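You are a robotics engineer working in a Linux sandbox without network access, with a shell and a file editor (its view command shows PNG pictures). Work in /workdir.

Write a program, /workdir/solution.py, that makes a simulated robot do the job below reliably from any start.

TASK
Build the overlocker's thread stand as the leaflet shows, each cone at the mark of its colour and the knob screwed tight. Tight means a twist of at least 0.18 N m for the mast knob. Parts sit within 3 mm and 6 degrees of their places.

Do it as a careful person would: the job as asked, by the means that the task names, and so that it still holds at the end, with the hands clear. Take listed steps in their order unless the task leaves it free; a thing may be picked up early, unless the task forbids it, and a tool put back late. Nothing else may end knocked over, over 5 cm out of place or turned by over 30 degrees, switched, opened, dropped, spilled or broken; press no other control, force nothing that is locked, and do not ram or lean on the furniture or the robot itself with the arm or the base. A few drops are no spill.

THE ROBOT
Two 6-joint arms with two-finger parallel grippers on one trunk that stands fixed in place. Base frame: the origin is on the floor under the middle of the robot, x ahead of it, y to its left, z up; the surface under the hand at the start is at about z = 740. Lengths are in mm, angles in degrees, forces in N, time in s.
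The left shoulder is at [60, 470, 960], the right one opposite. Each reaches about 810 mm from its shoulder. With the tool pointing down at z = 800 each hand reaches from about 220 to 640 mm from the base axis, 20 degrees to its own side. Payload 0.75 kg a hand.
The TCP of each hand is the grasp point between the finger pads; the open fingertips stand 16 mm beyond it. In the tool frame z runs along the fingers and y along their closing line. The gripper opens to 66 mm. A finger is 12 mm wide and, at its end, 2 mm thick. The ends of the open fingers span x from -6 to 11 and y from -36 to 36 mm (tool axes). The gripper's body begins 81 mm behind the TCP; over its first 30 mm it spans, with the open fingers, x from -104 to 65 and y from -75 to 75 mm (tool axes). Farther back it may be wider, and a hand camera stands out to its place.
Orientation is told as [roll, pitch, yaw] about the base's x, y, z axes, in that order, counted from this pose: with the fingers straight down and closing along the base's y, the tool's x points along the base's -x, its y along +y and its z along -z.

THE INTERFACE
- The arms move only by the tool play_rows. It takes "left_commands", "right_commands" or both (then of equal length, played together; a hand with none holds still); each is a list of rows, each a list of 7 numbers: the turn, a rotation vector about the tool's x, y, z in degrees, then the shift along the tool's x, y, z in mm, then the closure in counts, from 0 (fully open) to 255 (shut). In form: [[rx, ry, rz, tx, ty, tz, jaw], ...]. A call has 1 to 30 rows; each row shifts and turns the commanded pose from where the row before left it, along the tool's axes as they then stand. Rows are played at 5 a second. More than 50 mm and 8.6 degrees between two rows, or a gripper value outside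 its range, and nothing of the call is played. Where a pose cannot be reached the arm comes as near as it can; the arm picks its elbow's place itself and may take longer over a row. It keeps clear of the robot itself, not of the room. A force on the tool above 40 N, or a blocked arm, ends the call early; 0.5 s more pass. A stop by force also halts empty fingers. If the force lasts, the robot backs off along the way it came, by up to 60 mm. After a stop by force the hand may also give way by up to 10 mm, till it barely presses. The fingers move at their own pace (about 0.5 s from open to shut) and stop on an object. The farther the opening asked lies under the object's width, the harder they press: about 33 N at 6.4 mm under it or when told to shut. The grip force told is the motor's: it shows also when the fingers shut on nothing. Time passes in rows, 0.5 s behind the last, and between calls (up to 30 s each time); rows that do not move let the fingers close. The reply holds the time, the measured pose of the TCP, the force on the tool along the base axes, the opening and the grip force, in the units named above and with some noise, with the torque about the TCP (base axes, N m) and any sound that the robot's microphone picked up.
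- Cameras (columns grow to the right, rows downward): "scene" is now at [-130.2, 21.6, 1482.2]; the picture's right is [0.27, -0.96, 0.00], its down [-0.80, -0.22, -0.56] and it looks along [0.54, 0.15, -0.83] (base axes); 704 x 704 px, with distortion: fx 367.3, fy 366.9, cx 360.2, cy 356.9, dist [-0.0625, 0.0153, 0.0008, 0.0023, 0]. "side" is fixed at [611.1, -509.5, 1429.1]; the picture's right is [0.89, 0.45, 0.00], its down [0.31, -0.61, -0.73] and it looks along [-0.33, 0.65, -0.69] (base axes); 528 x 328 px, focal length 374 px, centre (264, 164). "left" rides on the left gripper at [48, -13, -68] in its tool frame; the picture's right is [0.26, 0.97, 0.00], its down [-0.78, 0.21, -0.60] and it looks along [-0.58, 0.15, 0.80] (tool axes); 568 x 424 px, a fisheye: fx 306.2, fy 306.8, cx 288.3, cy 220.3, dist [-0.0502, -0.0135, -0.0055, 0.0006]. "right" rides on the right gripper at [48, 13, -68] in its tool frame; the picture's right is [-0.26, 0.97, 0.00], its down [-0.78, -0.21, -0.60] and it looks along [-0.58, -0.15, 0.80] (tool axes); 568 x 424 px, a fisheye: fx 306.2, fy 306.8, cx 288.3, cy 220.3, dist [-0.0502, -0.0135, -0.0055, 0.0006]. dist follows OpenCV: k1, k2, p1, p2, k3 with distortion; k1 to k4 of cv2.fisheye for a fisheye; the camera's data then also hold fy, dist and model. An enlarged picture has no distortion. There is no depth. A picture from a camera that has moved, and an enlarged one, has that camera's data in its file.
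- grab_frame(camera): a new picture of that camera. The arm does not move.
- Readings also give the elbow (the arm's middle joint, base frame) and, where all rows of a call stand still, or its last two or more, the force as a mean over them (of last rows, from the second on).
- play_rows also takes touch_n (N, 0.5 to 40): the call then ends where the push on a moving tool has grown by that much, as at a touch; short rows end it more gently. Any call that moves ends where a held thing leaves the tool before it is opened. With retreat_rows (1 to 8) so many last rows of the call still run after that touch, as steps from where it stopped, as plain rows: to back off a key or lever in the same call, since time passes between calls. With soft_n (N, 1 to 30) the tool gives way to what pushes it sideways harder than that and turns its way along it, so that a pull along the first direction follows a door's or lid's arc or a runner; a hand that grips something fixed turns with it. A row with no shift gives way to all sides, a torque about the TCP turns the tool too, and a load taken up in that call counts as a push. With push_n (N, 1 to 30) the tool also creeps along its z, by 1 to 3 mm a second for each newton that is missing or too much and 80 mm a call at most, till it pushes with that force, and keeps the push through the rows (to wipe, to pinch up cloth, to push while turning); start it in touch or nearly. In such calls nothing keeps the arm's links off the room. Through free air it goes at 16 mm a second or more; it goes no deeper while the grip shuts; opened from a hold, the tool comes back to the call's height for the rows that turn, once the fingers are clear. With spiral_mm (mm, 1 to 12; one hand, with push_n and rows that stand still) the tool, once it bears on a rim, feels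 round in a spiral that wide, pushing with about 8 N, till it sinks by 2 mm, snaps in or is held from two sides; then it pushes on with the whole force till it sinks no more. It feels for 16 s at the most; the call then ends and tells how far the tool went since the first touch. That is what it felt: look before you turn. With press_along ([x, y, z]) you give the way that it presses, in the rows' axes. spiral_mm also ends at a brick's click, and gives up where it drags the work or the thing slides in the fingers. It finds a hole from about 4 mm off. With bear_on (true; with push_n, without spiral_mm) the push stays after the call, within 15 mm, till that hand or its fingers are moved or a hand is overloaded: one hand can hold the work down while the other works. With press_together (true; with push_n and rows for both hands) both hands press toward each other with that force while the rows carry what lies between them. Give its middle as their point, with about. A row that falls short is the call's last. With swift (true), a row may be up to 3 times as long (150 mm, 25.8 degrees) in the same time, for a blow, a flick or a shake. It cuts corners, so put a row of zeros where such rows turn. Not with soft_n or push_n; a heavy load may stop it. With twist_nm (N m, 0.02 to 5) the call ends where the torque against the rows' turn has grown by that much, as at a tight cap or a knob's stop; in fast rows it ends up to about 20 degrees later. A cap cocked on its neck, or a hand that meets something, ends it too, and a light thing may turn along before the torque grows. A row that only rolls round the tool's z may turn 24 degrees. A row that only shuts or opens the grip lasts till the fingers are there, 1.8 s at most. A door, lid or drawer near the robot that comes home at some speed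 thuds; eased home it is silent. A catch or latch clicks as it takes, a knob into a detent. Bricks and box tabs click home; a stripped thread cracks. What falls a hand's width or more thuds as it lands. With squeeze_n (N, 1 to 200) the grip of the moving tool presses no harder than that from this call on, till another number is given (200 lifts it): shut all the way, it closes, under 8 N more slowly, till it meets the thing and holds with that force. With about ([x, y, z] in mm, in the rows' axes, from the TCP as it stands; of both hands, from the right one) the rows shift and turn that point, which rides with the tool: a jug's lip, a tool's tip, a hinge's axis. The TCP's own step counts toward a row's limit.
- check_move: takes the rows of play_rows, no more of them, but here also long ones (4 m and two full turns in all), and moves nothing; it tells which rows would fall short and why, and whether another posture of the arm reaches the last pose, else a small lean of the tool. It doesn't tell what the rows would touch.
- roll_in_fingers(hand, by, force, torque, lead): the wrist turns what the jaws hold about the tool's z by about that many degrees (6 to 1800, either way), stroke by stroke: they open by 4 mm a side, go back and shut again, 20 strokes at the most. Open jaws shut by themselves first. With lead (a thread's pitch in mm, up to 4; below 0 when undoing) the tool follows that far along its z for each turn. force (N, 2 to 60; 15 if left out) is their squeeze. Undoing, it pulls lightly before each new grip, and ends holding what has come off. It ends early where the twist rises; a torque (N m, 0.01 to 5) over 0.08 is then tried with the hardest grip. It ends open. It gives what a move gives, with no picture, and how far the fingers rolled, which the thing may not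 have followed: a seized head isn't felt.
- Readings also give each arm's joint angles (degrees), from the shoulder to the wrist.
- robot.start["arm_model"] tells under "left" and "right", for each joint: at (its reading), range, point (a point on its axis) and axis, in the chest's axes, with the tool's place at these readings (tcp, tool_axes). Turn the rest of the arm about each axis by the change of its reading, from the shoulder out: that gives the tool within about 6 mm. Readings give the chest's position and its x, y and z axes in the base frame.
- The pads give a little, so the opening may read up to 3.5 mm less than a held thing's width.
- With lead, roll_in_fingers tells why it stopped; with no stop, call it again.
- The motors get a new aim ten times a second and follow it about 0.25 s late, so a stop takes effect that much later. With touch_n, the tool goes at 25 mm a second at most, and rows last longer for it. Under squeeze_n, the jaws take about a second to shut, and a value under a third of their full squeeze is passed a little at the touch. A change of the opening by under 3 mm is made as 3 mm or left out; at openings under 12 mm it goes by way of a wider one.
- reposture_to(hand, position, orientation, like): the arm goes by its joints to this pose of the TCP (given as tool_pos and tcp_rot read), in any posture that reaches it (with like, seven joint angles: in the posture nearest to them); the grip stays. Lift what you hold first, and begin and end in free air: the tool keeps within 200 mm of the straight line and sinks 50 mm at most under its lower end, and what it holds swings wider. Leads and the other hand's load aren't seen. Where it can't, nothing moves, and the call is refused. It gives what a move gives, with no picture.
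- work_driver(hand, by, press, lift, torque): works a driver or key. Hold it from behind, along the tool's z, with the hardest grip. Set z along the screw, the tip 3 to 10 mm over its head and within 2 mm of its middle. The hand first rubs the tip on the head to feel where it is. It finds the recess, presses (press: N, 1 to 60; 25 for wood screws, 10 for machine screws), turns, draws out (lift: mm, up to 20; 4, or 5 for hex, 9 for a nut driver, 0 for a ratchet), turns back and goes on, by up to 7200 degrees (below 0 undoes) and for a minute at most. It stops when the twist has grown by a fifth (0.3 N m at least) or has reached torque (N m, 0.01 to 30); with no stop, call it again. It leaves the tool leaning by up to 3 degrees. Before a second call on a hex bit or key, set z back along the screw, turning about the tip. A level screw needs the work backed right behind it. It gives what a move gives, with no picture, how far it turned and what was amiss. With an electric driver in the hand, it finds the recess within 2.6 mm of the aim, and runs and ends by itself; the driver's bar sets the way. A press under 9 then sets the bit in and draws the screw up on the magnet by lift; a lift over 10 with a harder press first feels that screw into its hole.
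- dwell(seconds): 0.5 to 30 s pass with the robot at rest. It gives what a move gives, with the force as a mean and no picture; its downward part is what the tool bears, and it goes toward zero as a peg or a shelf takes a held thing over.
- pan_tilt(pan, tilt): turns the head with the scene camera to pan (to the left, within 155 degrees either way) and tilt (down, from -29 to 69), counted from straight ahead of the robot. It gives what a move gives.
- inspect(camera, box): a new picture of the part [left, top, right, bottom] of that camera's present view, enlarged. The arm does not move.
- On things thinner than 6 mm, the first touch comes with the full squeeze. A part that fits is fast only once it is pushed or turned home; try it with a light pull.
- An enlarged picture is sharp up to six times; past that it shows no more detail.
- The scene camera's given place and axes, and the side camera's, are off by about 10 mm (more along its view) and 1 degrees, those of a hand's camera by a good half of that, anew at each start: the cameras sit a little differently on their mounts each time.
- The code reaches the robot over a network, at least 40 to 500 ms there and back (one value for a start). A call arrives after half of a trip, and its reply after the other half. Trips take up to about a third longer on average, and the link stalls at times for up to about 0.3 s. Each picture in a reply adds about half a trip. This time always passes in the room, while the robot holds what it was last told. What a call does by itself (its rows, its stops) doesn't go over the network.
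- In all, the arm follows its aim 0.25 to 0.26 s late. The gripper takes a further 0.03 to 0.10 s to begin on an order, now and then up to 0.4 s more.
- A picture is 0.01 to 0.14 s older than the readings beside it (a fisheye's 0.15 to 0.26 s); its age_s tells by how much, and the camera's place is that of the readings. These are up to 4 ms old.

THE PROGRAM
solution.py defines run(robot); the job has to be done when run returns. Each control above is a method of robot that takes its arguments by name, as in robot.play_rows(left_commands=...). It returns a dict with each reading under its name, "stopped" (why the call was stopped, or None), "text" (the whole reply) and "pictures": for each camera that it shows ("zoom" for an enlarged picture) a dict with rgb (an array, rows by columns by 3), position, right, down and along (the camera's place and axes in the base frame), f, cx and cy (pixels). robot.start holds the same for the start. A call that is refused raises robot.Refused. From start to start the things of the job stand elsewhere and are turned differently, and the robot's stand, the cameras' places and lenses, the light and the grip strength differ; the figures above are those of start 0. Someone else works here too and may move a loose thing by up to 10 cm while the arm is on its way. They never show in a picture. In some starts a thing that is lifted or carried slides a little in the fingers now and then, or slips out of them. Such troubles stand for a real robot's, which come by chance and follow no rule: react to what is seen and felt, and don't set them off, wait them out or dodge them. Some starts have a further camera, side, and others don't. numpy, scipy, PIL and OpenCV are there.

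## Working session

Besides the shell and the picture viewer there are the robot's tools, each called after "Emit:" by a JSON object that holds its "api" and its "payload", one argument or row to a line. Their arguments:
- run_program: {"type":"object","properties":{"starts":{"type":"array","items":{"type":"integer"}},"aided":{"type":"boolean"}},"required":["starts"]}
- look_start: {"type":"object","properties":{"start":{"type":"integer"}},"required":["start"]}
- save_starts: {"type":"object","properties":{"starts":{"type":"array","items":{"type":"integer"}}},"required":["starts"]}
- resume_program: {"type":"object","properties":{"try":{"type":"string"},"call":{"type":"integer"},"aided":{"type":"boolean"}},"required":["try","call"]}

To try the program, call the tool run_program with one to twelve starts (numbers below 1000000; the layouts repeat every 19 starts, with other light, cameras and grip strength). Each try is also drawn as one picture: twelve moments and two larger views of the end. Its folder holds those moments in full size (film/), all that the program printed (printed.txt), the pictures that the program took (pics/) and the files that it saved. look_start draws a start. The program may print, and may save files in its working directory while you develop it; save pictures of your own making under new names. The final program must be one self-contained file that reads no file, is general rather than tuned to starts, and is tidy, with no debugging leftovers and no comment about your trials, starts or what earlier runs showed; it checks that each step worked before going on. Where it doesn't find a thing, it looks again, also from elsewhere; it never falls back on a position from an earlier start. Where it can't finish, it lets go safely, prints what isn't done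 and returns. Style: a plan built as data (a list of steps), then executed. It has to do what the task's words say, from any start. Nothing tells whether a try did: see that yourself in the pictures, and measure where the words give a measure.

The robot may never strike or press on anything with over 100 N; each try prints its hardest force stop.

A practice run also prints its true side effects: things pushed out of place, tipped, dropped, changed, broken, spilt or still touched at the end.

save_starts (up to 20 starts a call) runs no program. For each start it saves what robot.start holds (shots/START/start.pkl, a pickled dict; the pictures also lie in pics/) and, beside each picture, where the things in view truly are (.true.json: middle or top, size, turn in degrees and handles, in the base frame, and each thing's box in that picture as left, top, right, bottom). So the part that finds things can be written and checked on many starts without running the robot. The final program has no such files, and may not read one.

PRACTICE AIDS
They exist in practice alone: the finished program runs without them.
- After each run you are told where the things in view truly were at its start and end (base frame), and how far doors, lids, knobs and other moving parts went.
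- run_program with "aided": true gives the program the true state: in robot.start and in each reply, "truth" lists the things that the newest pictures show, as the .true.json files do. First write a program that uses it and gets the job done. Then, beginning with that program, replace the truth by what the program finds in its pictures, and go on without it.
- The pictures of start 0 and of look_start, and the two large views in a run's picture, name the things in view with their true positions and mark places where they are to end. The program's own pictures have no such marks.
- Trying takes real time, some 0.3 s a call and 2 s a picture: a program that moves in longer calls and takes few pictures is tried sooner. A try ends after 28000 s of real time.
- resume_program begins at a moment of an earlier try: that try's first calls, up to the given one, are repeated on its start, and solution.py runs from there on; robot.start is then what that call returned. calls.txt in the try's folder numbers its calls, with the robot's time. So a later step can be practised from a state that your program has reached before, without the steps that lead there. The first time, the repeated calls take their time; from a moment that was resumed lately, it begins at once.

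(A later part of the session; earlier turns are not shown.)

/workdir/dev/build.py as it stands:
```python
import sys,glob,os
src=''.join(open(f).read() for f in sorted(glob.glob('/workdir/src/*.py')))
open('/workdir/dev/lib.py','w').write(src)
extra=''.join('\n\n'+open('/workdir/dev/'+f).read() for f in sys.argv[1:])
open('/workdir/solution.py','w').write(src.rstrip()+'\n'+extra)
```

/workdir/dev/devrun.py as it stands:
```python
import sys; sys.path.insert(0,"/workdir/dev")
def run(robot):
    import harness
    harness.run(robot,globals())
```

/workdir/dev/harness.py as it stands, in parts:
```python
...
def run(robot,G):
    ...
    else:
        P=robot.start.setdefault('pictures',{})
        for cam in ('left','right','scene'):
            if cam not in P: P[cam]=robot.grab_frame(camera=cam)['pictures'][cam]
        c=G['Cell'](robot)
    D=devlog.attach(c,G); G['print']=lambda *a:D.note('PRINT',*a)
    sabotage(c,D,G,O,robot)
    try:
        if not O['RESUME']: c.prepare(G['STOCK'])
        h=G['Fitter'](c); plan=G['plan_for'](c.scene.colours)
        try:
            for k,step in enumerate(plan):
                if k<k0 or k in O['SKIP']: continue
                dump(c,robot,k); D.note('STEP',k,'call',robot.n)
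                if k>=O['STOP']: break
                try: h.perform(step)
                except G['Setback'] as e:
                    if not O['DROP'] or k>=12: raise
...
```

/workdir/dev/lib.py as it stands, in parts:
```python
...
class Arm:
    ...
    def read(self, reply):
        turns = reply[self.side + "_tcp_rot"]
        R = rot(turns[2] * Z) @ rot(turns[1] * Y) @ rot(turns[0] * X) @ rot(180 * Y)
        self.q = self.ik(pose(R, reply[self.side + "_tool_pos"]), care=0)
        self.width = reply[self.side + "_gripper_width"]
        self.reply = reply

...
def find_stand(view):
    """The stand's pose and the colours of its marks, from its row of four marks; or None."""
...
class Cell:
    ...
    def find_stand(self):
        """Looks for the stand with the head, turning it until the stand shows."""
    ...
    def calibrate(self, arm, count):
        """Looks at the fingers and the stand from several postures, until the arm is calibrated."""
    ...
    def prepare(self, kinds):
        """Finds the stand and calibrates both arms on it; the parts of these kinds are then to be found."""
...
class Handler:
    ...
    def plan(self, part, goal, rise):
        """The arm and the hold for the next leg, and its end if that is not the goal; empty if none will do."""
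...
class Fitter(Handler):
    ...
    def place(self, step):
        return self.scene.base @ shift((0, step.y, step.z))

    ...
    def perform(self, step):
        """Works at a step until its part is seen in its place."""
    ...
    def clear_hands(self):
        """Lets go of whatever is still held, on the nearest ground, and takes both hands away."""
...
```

```bash
cd /workdir/dev; python3 - <<'E'
p='harness.py'; s=open(p).read()
s=s.replace("        if not O['RESUME']: c.prepare(G['STOCK'])\n","        if 'PREP' in O: O['PREP'](c,G)\n        elif not O['RESUME']: c.prepare(G['STOCK'])\n")
open(p,'w').write(s)
E
cat > opts.py <<'E'
STOP=0
def PREP(c,G):
    import numpy as np
    c.find_stand(); c.scene.parts=[G['Part'](k) for k in G['STOCK']]; h=G['Fitter'](c)
    def put():
        for p in c.scene.parts: p.placed=False
        for step in G['plan_for'](c.scene.colours)[:13]:
            p=next(p for p in c.scene.parts if p.kind is step.kind and not p.placed); p.T,p.sure,p.placed=h.place(step),2,True
    put(); G['OVERHEAD']=1000.; c.calibrate(c.arms[0],5); G['OVERHEAD']=905.; put(); c.arms[1].ik0=c.arms[1].ik
    c.whites[c.arms[1]]=c.whites[c.arms[0]]
def HOOK(c,h,D,G,robot,plan):
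    h.arms=c.arms[:1]; G['SIDES']['right']=-1
    la=c.look_at
    h.perform(plan[13])
    h.clear_hands()
E
python3 build.py devrun.py
```

```text
(no output)
```

Emit:
{"api": "resume_program", "payload": {
  "try": "035_start1012",
  "call": 547,
  "aided": true
}}

```text
start 1012: the program ran to its end; ended at 972 s after 3 calls; force stops 0; side effects: none; picture: runs/038_start1012/film.png
truly, at the start (base frame, mm): foam pad middle [462.0, -30.0, 753.0], turned -90.0 degrees; centring insert middle [287.0, -200.0, 765.0], turned -38.0 degrees; yellow overlock cone middle [457.0, 416.0, 801.0], turned 76.0 degrees; foam pad middle [463.0, -180.0, 753.0], turned -15.0 degrees; centring insert middle [283.0, -31.0, 769.0], turned 104.0 degrees; green overlock cone middle [361.0, 563.0, 801.0], turned 163.0 degrees; foam pad middle [367.0, -48.0, 753.0], turned 54.0 degrees; centring insert middle [217.0, -10.0, 769.0], turned -90.0 degrees; red overlock cone middle [473.0, 545.0, 801.0], turned -15.0 degrees; foam pad middle [368.0, -180.0, 753.0], turned 76.0 degrees; centring insert middle [250.0, -97.0, 769.0], turned -168.0 degrees; blue overlock cone middle [347.0, 445.0, 801.0], turned -90.0 degrees; square mast middle [302.0, 204.0, 765.0], turned 178.0 degrees; thread guide bar middle [230.0, 205.0, 765.0], turned -90.0 degrees; mast knob middle [285.0, 470.0, 759.0], turned -12.0 degrees; thread stand board middle [342.0, 205.0, 749.0], turned -90.0 degrees
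truly, at the end (base frame, mm): foam pad middle [406.0, 253.0, 767.0], turned 45.0 degrees; yellow overlock cone middle [407.0, 328.0, 824.0], turned 107.0 degrees; foam pad middle [407.0, 82.0, 767.0], turned -74.0 degrees; green overlock cone middle [407.0, 252.0, 824.0], turned 85.0 degrees; foam pad middle [406.0, 328.0, 767.0], turned 152.0 degrees; red overlock cone middle [407.0, 156.0, 824.0], turned -75.0 degrees; foam pad middle [407.0, 157.0, 767.0], turned 134.0 degrees; blue overlock cone middle [407.0, 81.0, 824.0], turned -149.0 degrees; square mast middle [407.0, 205.0, 869.0], turned 0.0 degrees; thread guide bar middle [193.0, 206.0, 755.0], turned -90.0 degrees; mast knob middle [285.0, 470.0, 759.0], turned -12.0 degrees; thread stand base middle [407.0, 205.0, 791.0], turned -90.0 degrees; thread stand board middle [342.0, 205.0, 749.0], turned -90.0 degrees; ribbon reel middle [567.0, -510.0, 749.0], turned -75.0 degrees; white sample box left lid wing middle [446.0, -681.0, 741.0], turned to 0.0 degrees (shut 90.0, open 0.0); white sample box lid flap middle [547.0, -588.0, 741.0], turned to 0.0 degrees (shut 90.0, open 0.0)
truly, parts that move: white sample box left lid wing turns from 90 (shut) to 0 (open) degrees: 0 at the start, 0 to 0 on the way, 0 at the end; white sample box lid flap turns from 90 (shut) to 0 (open) degrees: 0 at the start, 0 to 0 on the way, 0 at the end
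the left hand's camera could not be calibrated
```

```bash
cd /workdir/dev; R=$(ls ../runs | tail -1); echo $R; grep -v "slide [1-46-9]\|roll" ../runs/$R/notes.txt | sed 's/  */ /g' | cut -c1-170 | head -70
```

```text
038_start1012
970 GAVE UP the left hand's camera could not be calibrated
970 cpu 1.75
```

```bash
cd /workdir/dev; sed -i "s/G\['OVERHEAD'\]=1000.; //" opts.py; python3 build.py devrun.py
```

```text
(no output)
```

Emit:
{"api": "resume_program", "payload": {
  "try": "035_start1012",
  "call": 547,
  "aided": true
}}

```text
start 1012: the program ran to its end; ended at 1017 s after 24 calls; force stops 0; side effects: none; picture: runs/039_start1012/film.png
truly, at the start (base frame, mm): foam pad middle [462.0, -30.0, 753.0], turned -90.0 degrees; centring insert middle [287.0, -200.0, 765.0], turned -38.0 degrees; yellow overlock cone middle [457.0, 416.0, 801.0], turned 76.0 degrees; foam pad middle [463.0, -180.0, 753.0], turned -15.0 degrees; centring insert middle [283.0, -31.0, 769.0], turned 104.0 degrees; green overlock cone middle [361.0, 563.0, 801.0], turned 163.0 degrees; foam pad middle [367.0, -48.0, 753.0], turned 54.0 degrees; centring insert middle [217.0, -10.0, 769.0], turned -90.0 degrees; red overlock cone middle [473.0, 545.0, 801.0], turned -15.0 degrees; foam pad middle [368.0, -180.0, 753.0], turned 76.0 degrees; centring insert middle [250.0, -97.0, 769.0], turned -168.0 degrees; blue overlock cone middle [347.0, 445.0, 801.0], turned -90.0 degrees; square mast middle [302.0, 204.0, 765.0], turned 178.0 degrees; thread guide bar middle [230.0, 205.0, 765.0], turned -90.0 degrees; mast knob middle [285.0, 470.0, 759.0], turned -12.0 degrees; thread stand board middle [342.0, 205.0, 749.0], turned -90.0 degrees
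truly, at the end (base frame, mm): foam pad middle [406.0, 253.0, 767.0], turned 45.0 degrees; centring insert middle [407.0, 81.0, 792.0], turned 110.0 degrees; yellow overlock cone middle [407.0, 328.0, 824.0], turned 107.0 degrees; foam pad middle [407.0, 82.0, 767.0], turned -74.0 degrees; green overlock cone middle [407.0, 252.0, 824.0], turned 85.0 degrees; foam pad middle [406.0, 328.0, 767.0], turned 152.0 degrees; red overlock cone middle [407.0, 156.0, 824.0], turned -75.0 degrees; foam pad middle [407.0, 157.0, 767.0], turned 134.0 degrees; centring insert middle [407.0, 156.0, 792.0], turned 162.0 degrees; blue overlock cone middle [407.0, 81.0, 824.0], turned -149.0 degrees; square mast middle [407.0, 205.0, 869.0], turned 0.0 degrees; thread guide bar middle [193.0, 206.0, 755.0], turned -90.0 degrees; mast knob middle [285.0, 470.0, 759.0], turned -12.0 degrees; thread stand base middle [407.0, 205.0, 791.0], turned -90.0 degrees; thread stand board middle [342.0, 205.0, 749.0], turned -90.0 degrees; thread stand leaflet middle [653.0, 273.0, 873.0], turned -99.0 degrees
truly, parts that move: white sample box left lid wing turns from 90 (shut) to 0 (open) degrees: 0 at the start, 0 to 0 on the way, 0 at the end; white sample box lid flap turns from 90 (shut) to 0 (open) degrees: 0 at the start, 0 to 0 on the way, 0 at the end
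Traceback (most recent call last):
  File "/workdir/dev/harness.py", line 60, in run
    dump(c,robot,k); D.note('STEP',k,'call',robot.n)
    ~~~~^^^^^^^^^^^
  File "/workdir/dev/harness.py", line 22, in dump
    pickle.dump(S,open(f'ck{k:02d}.pkl','wb'))
    ~~~~~~~~~~~^^^^^^^^^^^^^^^^^^^^^^^^^^^^^^^
_pickle.PicklingError: Can't pickle <class '<run_path>.Arm'>: import of module '<run_path>' failed
```

```bash
cd /workdir/dev; R=$(ls ../runs | tail -1); echo $R; grep -v "slide [1-46-9]\|roll" ../runs/$R/notes.txt | sed 's/  */ /g' | cut -c1-170 | head -70
```

```text
039_start1012
1016 Traceback (most recent call last):
 File "/workdir/dev/harness.py", line 60, in run
 dump(c,robot,k); D.note('STEP',k,'call',robot.n)
 ~~~~^^^^^^^^^^^
 File "/workdir/dev/harness.py", line 22, in dump
 pickle.dump(S,open(f'ck{k:02d}.pkl','wb'))
 ~~~~~~~~~~~^^^^^^^^^^^^^^^^^^^^^^^^^^^^^^^
_pickle.PicklingError: Can't pickle <class '<run_path>.Arm'>: import of module '<run_path>' failed

1016 cpu 5.13
```

```bash
cd /workdir/dev; cat opts.py; echo ----; cat devrun.py; ls ../runs | tail -20; wc -l ../src/*.py
```

```text
STOP=0
def PREP(c,G):
    import numpy as np
    c.find_stand(); c.scene.parts=[G['Part'](k) for k in G['STOCK']]; h=G['Fitter'](c)
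    def put():
        for p in c.scene.parts: p.placed=False
        for step in G['plan_for'](c.scene.colours)[:13]:
            p=next(p for p in c.scene.parts if p.kind is step.kind and not p.placed); p.T,p.sure,p.placed=h.place(step),2,True
    put(); c.calibrate(c.arms[0],5); G['OVERHEAD']=905.; put(); c.arms[1].ik0=c.arms[1].ik
    c.whites[c.arms[1]]=c.whites[c.arms[0]]
def HOOK(c,h,D,G,robot,plan):
    h.arms=c.arms[:1]; G['SIDES']['right']=-1
    la=c.look_at
    h.perform(plan[13])
    h.clear_hands()
----
import sys; sys.path.insert(0,"/workdir/dev")
def run(robot):
    import harness
    harness.run(robot,globals())
031_start244
032_start221
033_start221
034_start221
035_start1012
035_start1013
035_start1014
035_start1015
035_start1016
035_start1017
035_start1018
035_start1019
035_start1020
035_start1021
035_start1022
035_start1023
036_start1012
037_start1012
038_start1012
039_start1012
  115 ../src/a_geom.py
  236 ../src/b_vision.py
  199 ../src/c_shapes.py
  198 ../src/d_arm.py
   96 ../src/e_calib.py
  117 ../src/f_scene.py
  257 ../src/g_parts.py
  245 ../src/h_cell.py
  354 ../src/i_handling.py
  314 ../src/j_job.py
 2131 total
```

```bash
cd /workdir/dev; cat harness.py; echo -----; cat devlog.py
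```

```text
"""Development run: the job with logging and checkpoints. /workdir/dev/opts.py sets RESUME, STOP, HOOK."""
import pickle, os, types, traceback, numpy as np, devlog
class Counter:
    def __init__(s,robot,n): s.robot,s.n,s.start,s.Refused=robot,n,robot.start,robot.Refused; s.truth=None; s.log=open('texts.txt','w'); s.tl=open('truth.txt','w'); s.last={}
    def __getattr__(s,name):
        f=getattr(s.robot,name)
        def g(**k):
            s.n+=1; r=f(**k)
            if 'truth' in r and r['truth']:
                s.truth=r['truth']; now={(t['name'],tuple(t['centre']),t.get('tilt',0)) for t in s.truth}
                new=[t for t in now if t not in s.last]; s.last.update({t:1 for t in new})
                if new: s.tl.write(f"#{s.n} t={r.get('time')} "+' '.join(f"{n.split()[-2][:3]}.{n.split()[-1]}{[int(x) for x in c]}/{t}" for n,c,t in sorted(new))+'\n'); s.tl.flush()
            if 'text' in r and name!='grab_frame': s.log.write(f"#{s.n} {name} {[(a,b) for a,b in k.items() if 'commands' not in a]} {r['text'][:0]}{[l for l in r['text'].split(chr(10)) if not l.startswith(('left_','right_','chest','head'))]}\n"); s.log.flush()
            return r
        return g
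def dump(c,robot,k):
    arms=[{n:v for n,v in a.__dict__.items() if n not in ('robot','load','reply')}|{'reply':{n:v for n,v in a.reply.items() if n!='pictures'}} for a in c.arms]
    cal=c.calibration; i=c.arms.index
    S=dict(n=robot.n,k=k,arms=arms,start={n:v for n,v in robot.start.items() if n!='truth'},whites=[c.whites.get(a) for a in c.arms],stand=c.scene.stand,slid=c.scene.slid,colours=c.scene.colours,
      cal=dict(guess=cal.guess,stand=cal.stand,x=cal.x,sightings=[(i(s[0]),*s[1:]) for s in cal.sightings]),
      parts=[{n:v for n,v in p.__dict__.items() if n not in('kind','holder')}|{'kind':p.kind.name} for p in c.scene.parts])
    pickle.dump(S,open(f'ck{k:02d}.pkl','wb'))
def load(path,robot,G):
    S=pickle.load(open(path,'rb')); robot.start=S['start']; robot.n=S['n']; c=G['Cell'](robot)
    for a,d,w in zip(c.arms,S['arms'],S['whites']): a.__dict__.update(d); c.whites[a]=w
    c.scene=G['Scene'](S['stand'],S['colours']); c.scene.slid=S.get('slid',np.eye(4)); cal=c.calibration=G['Calibration'](c.arms,S['stand'])
    cal.__dict__.update(S['cal']); cal.sightings=[(c.arms[s[0]],*s[1:]) for s in cal.sightings]
    K={k.name:k for k in G['STOCK']}
    for d in S['parts']:
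        p=G['Part'](K[d['kind']]); p.__dict__.update({n:v for n,v in d.items() if n!='kind'}); c.scene.parts.append(p)
    return c,S['k']
def sabotage(c,D,G,O,robot):
    """lets go of loads in mid-travel, to practise the recovery"""
    left=dict(O['DROP']); rng=np.random.default_rng(O['SEED']+int(abs(c.arms[0].shoulder.sum()+robot.start['left_tool_pos'][0])*100)); F=G['Arm'].follow
    def follow(arm,path,opening=None,learn=True,**k):
        key=arm.load and arm.load.kind.name.split()[-1]
        if key and left.get(key,0)>0 and len(path)>5 and not learn and not k and np.linalg.norm(arm.fk(path[-1])[:3,3]-arm.T[:3,3])>70 and arm.fk(path[-1])[2,3]>arm.T[2,3]+20:
            left[key]-=1; n=int(rng.integers(2,len(path)-1)); F(arm,path[:n],None,False); F(arm,path[n:n+2],min(66,arm.width+14),False); arm.rest(0,3)
            D.note('DROPPED',key,n,'of',len(path),'call',robot.n); arm.forget_aim(); return 'dropped'
        return F(arm,path,opening,learn,**k)
    G['Arm'].follow=follow
def run(robot,G):
    O=dict(RESUME=None,STOP=99,SKIP=(),HOOK=None,DROP={},SEED=0); exec(open('/workdir/dev/opts.py').read(),O)
    robot=Counter(robot,0); k0=0
    if O['RESUME']: c,k0=load('/workdir/runs/'+O['RESUME'],robot,G)
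    else:
        P=robot.start.setdefault('pictures',{})
        for cam in ('left','right','scene'):
            if cam not in P: P[cam]=robot.grab_frame(camera=cam)['pictures'][cam]
        c=G['Cell'](robot)
    D=devlog.attach(c,G); G['print']=lambda *a:D.note('PRINT',*a)
    sabotage(c,D,G,O,robot)
    try:
        if 'PREP' in O: O['PREP'](c,G)
        elif not O['RESUME']: c.prepare(G['STOCK'])
        h=G['Fitter'](c); plan=G['plan_for'](c.scene.colours)
        try:
            for k,step in enumerate(plan):
                if k<k0 or k in O['SKIP']: continue
                dump(c,robot,k); D.note('STEP',k,'call',robot.n)
                if k>=O['STOP']: break
                try: h.perform(step)
                except G['Setback'] as e:
                    if not O['DROP'] or k>=12: raise
                    D.note('GAVE UP',e); print(k,e); h.clear_hands()
                    lost=[p for p in c.scene.parts if p.kind is step.kind and not p.placed]
                    c.scene.parts.remove(min(lost,key=lambda p:p.sure))
            else: dump(c,robot,15); D.note('STEP',15,'call',robot.n)
        except G['Setback'] as e: D.note('GAVE UP',e); print(e)
        if O['HOOK']: O['HOOK'](c,h,D,G,robot,plan)
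        else: h.clear_hands()
    except G['Setback'] as e: D.note('GAVE UP',e); print(e)
    except Exception: D.note(traceback.format_exc()); print(traceback.format_exc()[-600:])
    finally: D.close()
-----
"""Development logging: wraps the program's functions and writes notes and overlays."""
import numpy as np, pickle, time, cv2, os, functools
np.set_printoptions(linewidth=200,suppress=True,precision=1)
class Log:
    def __init__(s,c,G): s.c,s.G=c,G; s.f=open('notes.txt','w'); s.n=0; s.pics=[]; s.t=0; s.calls=0; os.makedirs('ov',exist_ok=True)
    def note(s,*a):
        s.t=max(a_.reply['time'] for a_ in s.c.arms)
        s.f.write(f'{s.t:.0f} '+' '.join(f'{x:.2f}' if isinstance(x,(float,np.floating)) else str(x) for x in a)+'\n'); s.f.flush()
    def close(s):
        s.note('cpu',time.process_time()); s.f.close()
def attach(c,G):
    D=Log(c,G); at,inv,gap=G['at'],G['inv'],G['gap']
    def overlay(view,shape,T,name):
        im=np.clip(view.rgb*min(2,150/np.median(view.rgb)),0,255).astype(np.uint8).copy()
        P=at(T,shape(at(inv(T),view.eye))[:,:3])
        for u,o in zip(view.project(P),view.shows(P)):
            if np.abs(u).max()<3000: cv2.circle(im,tuple(map(int,u.round())),1,(255,0,255) if o else (0,255,255),-1)
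        cv2.imwrite(f'ov/{D.n:03d}_{name}.jpg',im[:,:,::-1])
    D.overlay=overlay
    def wrap(cls,name,after=None,before=None):
        if not hasattr(cls,name): return
        f=getattr(cls,name)
        @functools.wraps(f)
        def g(*a,**k):
            b=before(*a,**k) if before else None
            try: r=f(*a,**k)
            except G['Setback'] as e:
                if not getattr(e,'told',0): D.note('!!',name,e); e.told=1
                raise
            if after: after(r,b,*a,**k)
            return r
        setattr(cls,name,g)
    D.wrap=wrap
    Cell,Arm,Handler=G['Cell'],G['Arm'],G['Handler']
    Arm.force=property(lambda a:np.array(a.reply[a.side+'_force'])); Arm.grip=property(lambda a:a.reply[a.side+'_finger_force'])
    def pic(r,b,c,arm,*a,**k):
        D.n+=1; D.view=r; D.arm=arm
    wrap(Cell,'picture',pic)
    wrap(Cell,'base_has_slid',lambda r,b,c,*a:r and D.note('PRINT SLID',gap(np.eye(4),c.scene.slid)))
    # keep the raw pictures and the state that goes with them
    V=G['View']; vi=V.__init__
    def vinit(s,picture,*a,**k): vi(s,picture,*a,**k); s.raw=picture
    V.__init__=vinit
    def keep(tag,arm):
        sc=c.scene
        pickle.dump(dict(tag=tag,raw=D.view.raw,side=arm.side,q=arm.q,width=arm.width,offsets=arm.offsets,mount=arm.mount,white=c.whites.get(arm),stand=sc.stand,colours=sc.colours,
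          parts=[(p.kind.name,p.T,p.sure,p.placed,p.holder is not None,p.held) for p in sc.parts]),open(f'ov/{D.n:03d}.pkl','wb'))
    pickle.dump({k:v for k,v in c.robot.start.items() if k!='truth'},open('ov/start.pkl','wb'))
    of=G['fit']
    def fit(views,shape,T,*a,**k):
        r=of(views,shape,T,*a,**k); D.fits.append((r,shape,T)); del D.fits[:-30]; return r
    D.fits=[]; G['fit']=fit
    def obs(r,b,c,arm,target=None):
        keep('observe',arm)
        ch=[f"{p.kind.name}:{'found' if p.sure else 'LOST'}{at(inv(c.scene.stand),p.middle).round()}/{G['angle'](p.T[:3,2],G['Z']):.0f}" for p,(s,T) in zip(c.scene.parts,b) if bool(p.sure)!=bool(s) or (T is not None and np.abs(T-p.T)[:3,3].max()>6)]
        D.note('observe',D.n,arm.side,*ch,*(['target',gap(b[c.scene.parts.index(target)][1],target.T)] if target else []))
        if target: c.mask(arm,r,target); overlay(r,target.shape.outline,target.T,'target')
    wrap(Cell,'observe',obs,lambda c,*a,**k:[(p.sure,p.T) for p in c.scene.parts])
    def meas(r,b,h,arm,*a,**k):
        p=arm.load; keep('measure',arm); fs=D.fits[:3]; st=D.fits[-1]
        D.note('measure',D.n,p.kind.name,'w',arm.width,'moved',np.r_[G['rotvec'](p.held[:3,:3]@b[:3,:3].T),p.held[:3,3]-b[:3,3]],'scores',[f'{f[0].score:.2f}/{f[0].count}' for f in fs],'stand',f'{st[0].score:.2f}/{st[0].count}',gap(st[2],st[0].T)[3:],'at',(inv(c.scene.stand)@arm.T@p.held)[:3,3])
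        c.mask(arm,D.view,p); overlay(D.view,p.kind.outline_in_hand(p.held,arm.width),arm.T@p.held,'held')
    def bmeas(h,arm,*a,**k): D.fits.clear(); return arm.load.held
    wrap(Handler,'measure',meas,bmeas)
    def slide(r,b,arm,goal,step=30,*a,**k):
        if step!=25: D.note('    slide',step,'by',round(float(np.linalg.norm(goal[:3,3]-b[:3,3]))),'err',arm.T[:3,3]-goal[:3,3],'q',(10*(arm.joints-arm.ik(goal,False))).round().astype(int),'F',arm.force.round().astype(int))
    wrap(Arm,'slide',slide,lambda arm,*a,**k:arm.T)
    def sight(r,b,h,arm,part,T,*a):
        keep('sight',arm); D.note('sight',D.n,part.kind.name,f'{r.score:.2f}/{r.count}',gap(T,r.T)); overlay(D.view,part.shape.outline,r.T,'placed')
    wrap(G['Fitter'],'sight',sight)
    wrap(G['Fitter'],'confirm',lambda r,b,h,part,*a:D.note('confirm',r,part.kind.name))
    wrap(Arm,'roll',lambda r,b,arm,to,step,**k:D.note('    roll',to,step,'q5',arm.q[5],'Tz',arm.reply[arm.side+'_ft_torque'][2]) if step<20 else None)
    wrap(G['Fitter'],'choose',lambda r,b,h,loose,step:D.note('NO PLAN',(inv(c.scene.stand)@loose[0].T)[:3].T.ravel()) if not r else D.note('PLAN',step.kind.name,step.y,r[1].side,'from',at(inv(c.scene.stand),r[0].middle).round(),'tilt',round(G['angle'](r[2].grip[:3,2],-G['Z'])),r[2].grip[:3,3].round(),round(r[2].opening),None if r[3] is None else (inv(c.scene.stand)@r[3])[:3,2:].T.round(1).ravel()))
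    wrap(Handler,'reach',lambda r,b,h,arm,part,*a:r or D.note('picked',r,part.kind.name))
    wrap(Handler,'take',lambda r,b,h,arm,part,*a:D.note('picked',True,part.kind.name,'w',arm.width,'grip',arm.grip))
    wrap(Handler,'drag',lambda r,b,h,part:D.note('DRAG',part.middle-b),lambda h,part:part.middle)
    def past(r,b,h,arm):
        f=max(D.fits[-9:],key=lambda f:G['merit'](f[0]))[0]; D.note('look_past',D.n,'lean',h.lean,f'{f.score:.2f}/{f.count}'); overlay(D.view,G['MAST'].outline,f.T,'past')
    wrap(G['Fitter'],'look_past',past)
    def play(r,b,arm,*a,**k):
        if r: D.note('STOP',arm.side,r)
        if 'short' in arm.reply['text'] or 'sound' in arm.reply['text'].lower() or 'heard' in arm.reply['text']: D.note('TEXT',[l for l in arm.reply['text'].split('\n') if 'short' in l or 'sound' in l.lower() or 'heard' in l])
    wrap(Arm,'play',play)
    for n in ('hover','mate','set_down','carry'): wrap(Handler,n)
    return D
```

```bash
cd /workdir/src; cat i_handling.py
```

```text
# ---------------------------------------------------------------- handling the parts

BACK = 70.0
FINGERTIPS = np.array([3.5, 0, 12])

# How a part may have moved in the fingers: turned by an angle, sunk by a length, and shifted within a reach.
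SLIPS = [*product(both(5), [0], [5]), *product(both(10, 20, 32), [0], [11]), *product([0], (20, 38), [11])]


@dataclass
class Hold:
    """A way for a hand to be on a part: the tool's pose in the part's frame, and the opening to get there."""

    cost: float
    grip: np.ndarray = None
    opening: float = OPEN


def opening_for(kind, grip, play=10):
    return min(OPEN, kind.width(inv(grip)) + play)


def fit_held(view, arm, part):
    """Fits a part in the hand, if need be as turned or slid in the fingers; and how far that is to be believed.

    Once it has been measured, a part is likelier to turn on the pads or slide along its axis than to move across.
    """
    tool, shape = arm.T, part.kind.outline_in_hand(part.held, arm.width)
    pivot, expected = tool @ shift(FINGERTIPS), tool @ part.held
    askew = 0.2 if isinstance(part.shape, Prism) else 0.7
    spread = (askew, 3, askew, 0.4, askew, 2) if part.measured else (0.7, 0.7, 0.7, 1.5, 0.7, 1.5)
    seen = fit([view], shape, expected, spread, 12, pivot @ pose(rot(heading(part.held[2::-2, 2]) * Y)), 0.7)
    sightings = [(merit(seen) + 0.06, seen)]
    for turn, sunk, reach in SLIPS:
        guess = shift(-sunk * Z) @ turned(expected, rot(turn * tool[:3, 1]), pivot[:3, 3])
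        shifts = grid(span(reach, 1), (0,), span(reach, 1)) @ tool[:3, :3].T
        seen = fit([view], shape, best_shift(view, shape, guess, shifts, 2.5).T, (2, 6, 2, 3, 1, 3), 12, pivot, 0.7)
        sightings.append((merit(seen) - 0.005 * size(gap(inv(pivot) @ expected, inv(pivot) @ seen.T)), seen))
        if max(belief for belief, _ in sightings) > {PADS: 0.66, MASTS: 0.92}.get(part.kind, 0.8):
            break
    return max(sightings, key=lambda sighting: sighting[0])


def best_hold(scene, arm, part, T, grip, rise, taking=False):
    """The best turn of a grip about the axis of a part at T, from where it is to go up by rise."""
    steps = [shift(-back * Z) for back in (0, 12, 24, 45, BACK)[:5 if taking else 3]]
    options = []
    for turn in part.kind.turns:
        turned_grip = pose(rot(turn * Z)) @ grip
        tool = T @ turned_grip
        if tool[2, 2] < 0.05 and abs(tool[2, 1]) < 0.45:
            poses = [tool @ step for step in steps] + [shift(share * rise * Z) @ tool for share in (0.2, 0.5, 1)]
            qs = [arm.ik(poses[k]) for k in (0, len(steps) - 1, -1)]
            if all(q is not None for q in qs) and np.ptp(qs, axis=0).max() < 60:
                jinx = sum(8 * np.exp(-(size(gap(tool, other)) / 25) ** 2) for other in part.failed if taking)
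                options.append((max(strain(arm, q) for q in qs) + 3 * abs(tool[2, 1]) + jinx, turned_grip, poses))
    best, things = Hold(np.inf), scene.things(part)
    floor = -10 if part.holder else min(0, room(as_balls(at(T, part.shape.hull)), scene.ground())) + 0.2
    for play, risk in ((18, 0), (10, 7)) if taking else ((10, 0),):
        opening = opening_for(part.kind, grip, play)
        gripper = gripper_balls(opening)
        for cost, turned_grip, poses in sorted(options, key=lambda option: option[0]):
            if cost + risk + 14 / FAR >= best.cost:
                break
            balls = np.array([np.c_[at(each, gripper[:, :3]), gripper[:, 3]] for each in poses])
            free = room(balls, things).min()
            if free > 2 and cost + risk + 14 / free < best.cost and room(balls[0], scene.ground()) > floor:
                best = Hold(cost + risk + 14 / free, turned_grip, opening)
    return best


def carry_plan(scene, arms, part, T, goal, rise, spare=()):
    """The cost, the arm and the hold by which a part at T best gets to the goal in one go; or None."""
    plans = []
    for arm, (rank, grip) in product(arms, enumerate([*part.kind.grips, *spare])):
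        cost = 0.15 * rank
        if not plans or cost < min(plans, key=lambda plan: plan[0])[0]:
            take = best_hold(scene, arm, part, T, grip, 35, True)
            if take.grip is not None:
                cost += take.cost + best_hold(scene, arm, part, goal, grip, rise).cost
                if cost < np.inf:
                    plans.append((cost, arm, take))
    return min(plans, key=lambda plan: plan[0], default=None)


def stations(way):
    """Points along a way, which is given by its corners and its end."""
    return np.vstack([np.linspace(a, b, 4) for a, b in zip([np.zeros(3), *way], way)])


def ways_out(scene, part):
    """The ways along the ground to more room around and above a part, or that tip the bar off its edge; best first.

    They are straight, or they first draw a long part out lengthwise.
    """
    skin, things = as_balls(at(part.T, part.shape.skin)), scene.things(part) + [(BASE, scene.stand)]
    least = min(0, room(skin, things + scene.ground())) - 1
    tipping = part.T[:3, 2] * (part.kind is BARS)

    def gain(way):
        moved = skin + as_balls(stations(way) + Z)[:, None]
        before, after = sum(room(moved[[0, -1], :, None] + [0, 0, rise, 0], things).mean(1) for rise in (0, 50))
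        passable = room(moved, things + scene.ground()).min() > least and on_table(scene, part.middle + way[-1])
        return after - before - size(way[-1]) / 20 + min(abs(way[-1] @ tipping), 25) if passable else 0

    ways = [[way] for length in (12, 25, 40, 60) for way in length * ring(24, -7.5) @ scene.stand[:3, :3].T]
    if isinstance(part.shape, Prism):
        along = part.T[:3, part.shape.half.argmax()] * (1, 1, 0)
        ways += [[out * along, out * along + aside * np.cross(Z, along)] for out, aside in grid((230, -230), (42, -42))]
    return [way for gain, way in sorted(zip(map(gain, ways), ways), key=lambda found: -found[0]) if gain > 0]


def drag_plan(scene, arms, part):
    """The arm, the hold of its shut fingers on top of a part, and the way along which to drag it; or None."""
    depth = (part.shape.distance(at(inv(part.T), part.middle + np.outer(range(60), Z))) < 0).sum()
    gripper, things = gripper_balls(0), scene.things(part) + scene.ground()
    for way in ways_out(scene, part)[:12]:
        plans = []
        for arm, yaw, tilt in product(arms, range(0, 360, 30), both(20, 40)):
            tool = pose(rot(yaw * Z), part.middle) @ grip(depth + 1, 0, tilt)
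            qs = [arm.ik(each) for each in (tool @ shift(-BACK * Z), *[shift(spot) @ tool for spot in stations(way)])]
            if all(q is not None for q in qs) and np.ptp(qs, axis=0).max() < 60:
                free = room(np.array([arm.balls(q, gripper) for q in qs]), things).min()
                if free > 3:
                    plans.append((strain(arm, qs[1]) + abs(tilt) / 30 + 14 / free, arm, inv(part.T) @ tool))
        if plans:
            cost, arm, tool = min(plans, key=lambda plan: plan[0])
            return arm, Hold(cost, tool, 0), way
    return None


def free_spots(scene, part, near):
    """Places on the bare board or table with room for a part, the handiest first."""
    radius = part.shape.half.max()
    spots = at(scene.stand, grid(np.arange(-195, 150, 15), span(520, 15), (0,)))
    spots[:, 2] = ground_level(scene, spots)
    rims = spots[:, None] + (radius + 2) * ring(12)
    spots = spots[(np.ptp(ground_level(scene, rims), axis=1) == 0) & on_table(scene, spots)
                  & (spots[:, 2] < scene.stand[2, 3] - 5)]
    column = np.c_[np.outer((5, 25, 60, 90), Z), np.full(4, radius)]
    free = room(as_balls(spots)[:, None] + column, scene.things(part))
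    return spots[free > 12][np.argsort(near(spots[free > 12]) + 300 / free[free > 12])]


class Handler:
    """Takes parts up, carries them, and puts them down or into their places."""

    def __init__(self, cell):
        self.cell, self.scene, self.arms = cell, cell.scene, cell.arms

    def nearest_arm(self, point):
        return min(self.arms, key=lambda arm: size(point - arm.shoulder))

    def plan(self, part, goal, rise):
        """The arm and the hold for the next leg, and its end if that is not the goal; empty if none will do."""
        direct = carry_plan(self.scene, self.arms, part, part.T, goal, rise)
        best = (*direct, None) if direct else (np.inf,)
        if best[0] > 9:
            for via in self.stopovers(part, goal):
                first = carry_plan(self.scene, self.arms, part, part.T, via, 35, part.kind.spare)
                cost = max(first[0], self.onward_cost(part, via, goal, rise)) + 3 if first else np.inf
                if cost < best[0]:
                    best = (cost, *first[1:], via)
                    if cost < 11:
                        break
        return best[1:]

    def onward_cost(self, part, T, goal, rise):
        """The cost of getting a part from T to the goal, or else of standing it upright where it lies."""
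        direct = carry_plan(self.scene, self.arms, part, T, goal, rise)
        if direct or T[2, 2] > 0.7 or part.kind is MASTS:
            return direct[0] if direct else np.inf
        upright = laid(self.scene, part.shape, np.eye(3), at(T, part.shape.middle))
        righting = carry_plan(self.scene, self.arms, part, T, upright, 35, part.kind.spare)
        return righting[0] + 4 if righting else np.inf

    def stopovers(self, part, goal):
        """Poses in which a part may be put down on its way, to be taken anew."""
        giver, taker = self.nearest_arm(part.middle), self.nearest_arm(goal[:3, 3])

        def near(spots):
            reaches = [np.linalg.norm((spots - arm.shoulder)[:, :2], axis=1) for arm in (giver, taker)]
            return np.maximum(np.max(reaches, axis=0), 420) + 0.1 * np.linalg.norm(spots - part.middle, axis=1)

        if isinstance(part.shape, Prism):
            yield from (T for T in on_rests(self.scene, part.kind) if vacant(self.scene, part.shape, T))
        chosen = []
        for spot in free_spots(self.scene, part, near):
            if all(size(spot - other) > 35 for other in chosen) and len(chosen) < 10:
                inward = rot((heading(taker.shoulder - spot) + both(50, 100)[len(chosen) % 5]) * Z)
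                chosen.append(spot)
                for lean in part.kind.leans[:1 + (angle(part.T[:3, 2], Z) > 45 and part.kind is not BARS)]:
                    yield laid(self.scene, part.shape, inward @ rot(lean * Y), spot)

    def reach(self, arm, part, hold):
        """Brings the fingers to their hold on a part; False if it turns out to lie otherwise than planned."""
        planned = part.T @ hold.grip
        part.failed += (planned,)
        self.cell.move(arm, arm.ik(planned @ shift(-BACK * Z), care=0), OPEN)
        arm.rest()
        self.cell.observe(arm, part)
        tool = part.T @ hold.grip
        change = gap(planned, tool)
        if size(change[:3]) > 7 or size(change[3:]) > 6:
            part.failed = part.failed[:-1]
            return False
        balls = np.array([arm.balls(arm.ik(tool @ shift(-back * Z), care=0), gripper_balls(hold.opening))
                          for back in (0, 15, 35)])
        if not part.sure or room(balls, self.scene.things(part)).min() < -1:
            return False
        arm.rest(hold.opening)
        self.carry(arm, tool @ shift(-14 * Z), 20)
        arm.settle(tool @ shift(-10 * Z), 1.5, 2, slack=2)
        self.carry(arm, tool, 5)
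        if arm.settle(tool, 1.5, 2) > 4:
            raise Setback(f"the fingers did not get to the {part.kind.name}")
        return True

    def drag(self, part):
        """Drags a part that cannot be taken up towards open ground, under the tips of the shut fingers."""
        plan = drag_plan(self.scene, self.arms, part)
        if not plan:
            part.sure = 1
            raise Setback("there is no way to carry it")
        arm, hold, way = plan
        if self.reach(arm, part, hold):
            pressed = shift(-5.5 * Z) @ part.T @ hold.grip
            part.T, part.sure = shift(way[-1]) @ part.T, 0
            self.carry(arm, pressed, 3, free=False)
            for corner in way:
                self.carry(arm, shift(corner) @ pressed, 5, free=False)
            self.withdraw(arm)

    def take(self, arm, part, squeeze):
        """Shuts the fingers on a part, which centres it between them."""
        arm.rest(0, 7, squeeze_n=squeeze)
        kind, held = part.kind, inv(arm.T) @ part.T
        if not 0.58 * kind.width(held) < arm.width < kind.width(held) + 4:
            part.sure = 0
            raise Setback(f"the fingers missed the {kind.name}")
        between_fingers = at(held, at(inv(held), FINGERTIPS)[2] * Z)
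        if isinstance(part.shape, Prism):
            face = held[:3, np.abs(held[1, :3]).argmax()]
            held = turned(held, swing(face, np.sign(face[1]) * Y), between_fingers)
        part.held, part.measured = shift(-between_fingers[1] * Y) @ held, False
        part.holder, arm.load = arm, part

    def carry(self, arm, tool, step, free=True):
        """Moves the tool straight; only a move through free air tells of the joints' friction."""
        if arm.slide(tool, step, learn=free):
            raise Setback(f"the {arm.side} arm was stopped")

    def holds(self, arm):
        """Whether the arm still has its load; if not, the part counts as lost."""
        part = arm.load
        if part and arm.width < 0.45 * part.kind.width(part.held):
            self.let_go(arm)
            part.sure = 0
        return arm.load is not None

    def let_go(self, arm):
        part = arm.load
        part.T, part.holder, arm.load = arm.T @ part.held, None, None

    def measure(self, arm):
        """Measures how the part sits in the hand, and improves the calibration on the stand."""
        part = arm.load
        view = self.cell.picture(arm)
        self.cell.mask(arm, view, part)
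        belief, seen = fit_held(view, arm, part)
        if belief < 0.4 or not self.holds(arm):
            raise Setback(f"the {part.kind.name} does not show in the hand")
        part.held, part.measured = inv(arm.T) @ seen.T, True
        self.cell.sight_stand(arm, view)
        return view

    def lined_up(self, arm, goal):
        """The tool's pose that has the part at the goal, with the least turn."""
        part = arm.load
        now = arm.T @ part.held
        R = swing(now[:3, 2], goal[:3, 2]) @ now[:3, :3]
        if isinstance(part.shape, Prism):
            period = 360 / len(part.kind.turns)
            R = rot(-wrap(heading(goal[:3, :3].T @ R[:, 0]), period) * goal[:3, 2]) @ R
        return pose(R, goal[:3, 3]) @ inv(part.held)

    def hover(self, arm, place, rise):
        """Carries the part to rise over its place, and measures it there."""
        part = arm.load
        for _ in range(3):
            held = part.held
            hold = best_hold(self.scene, arm, part, place(), inv(held), rise)
            if hold.grip is None:
                raise Setback(f"the {part.kind.name} sits badly in the hand")
            self.cell.move(arm, arm.ik(shift(rise * Z) @ place() @ hold.grip))
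            arm.rest()
            self.measure(arm)
            change = gap(held, part.held)
            if size(change[:3]) < 6 and size(change[3:]) < 6:
                return

    def set_down(self, arm, T):
        """Puts the part down on the table in this pose."""
        local = inv(self.scene.stand) @ T
        self.hover(arm, lambda: self.scene.stand @ local, 35)
        self.seat(arm, self.lined_up(arm, self.scene.stand @ local))
        self.release(arm)

    def put_away(self, arm):
        """Puts the part back where it lay, or on a free spot, if need be turned as the hand can manage."""
        part = arm.load
        now = arm.T @ part.held
        spots = [part.T, *self.stopovers(part, now)]
        spots += [laid(self.scene, part.shape, R, at(T, part.shape.middle))
                  for R in (now[:3, :3], tool_turn(0) @ part.held[:3, :3]) for T in spots]
        for T in spots:
            if best_hold(self.scene, arm, part, T, inv(part.held), 35).grip is not None:
                with suppress(Setback):
                    return self.set_down(arm, T)
                if not self.holds(arm):
                    return
        raise Setback(f"there is no place to put the {part.kind.name} down")

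    def seat(self, arm, tool):
        """Lowers the load, the last of the way slowly, until it or the hand comes to the ground."""
        free = room(arm.balls(arm.ik(tool, care=0), gripper_balls(arm.width)), self.scene.ground())
        tool = shift(-min(free, 1.5) * Z) @ tool
        if arm.T[2, 3] > tool[2, 3] + 13:
            self.carry(arm, shift(9.5 * Z) @ tool, 12)
        arm.slide(tool, 4, learn=False)

    def release(self, arm):
        part = arm.load
        arm.rest(opening_for(part.kind, inv(part.held)), 2)
        self.let_go(arm)
        self.withdraw(arm)

    def lower_until_touch(self, arm):
        path = arm.straight(shift((self.scene.stand[2, 3] + TABLE_TOP - arm.T[2, 3]) * Z) @ arm.T, 4)
        if path:
            arm.follow(path, learn=False, touch_n=8)

    def back_off(self, arm):
        """Opens an empty hand and draws it back, if it is close to anything."""
        balls = arm.balls(arm.joints, gripper_balls(arm.width))
        if room(balls, self.scene.things() + self.scene.ground()) < 20:
            arm.rest(max(arm.opening, min(OPEN, arm.width + 12)), 2)
            self.withdraw(arm)

    def withdraw(self, arm):
        tool = arm.T
        for back, step in ((20, 8), (BACK, 25), (45, 25)):
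            if arm.ik(tool @ shift(-back * Z)) is not None and gap(tool, arm.T)[5] > 10 - back:
                arm.slide(tool @ shift(-back * Z), step, learn=False)
```

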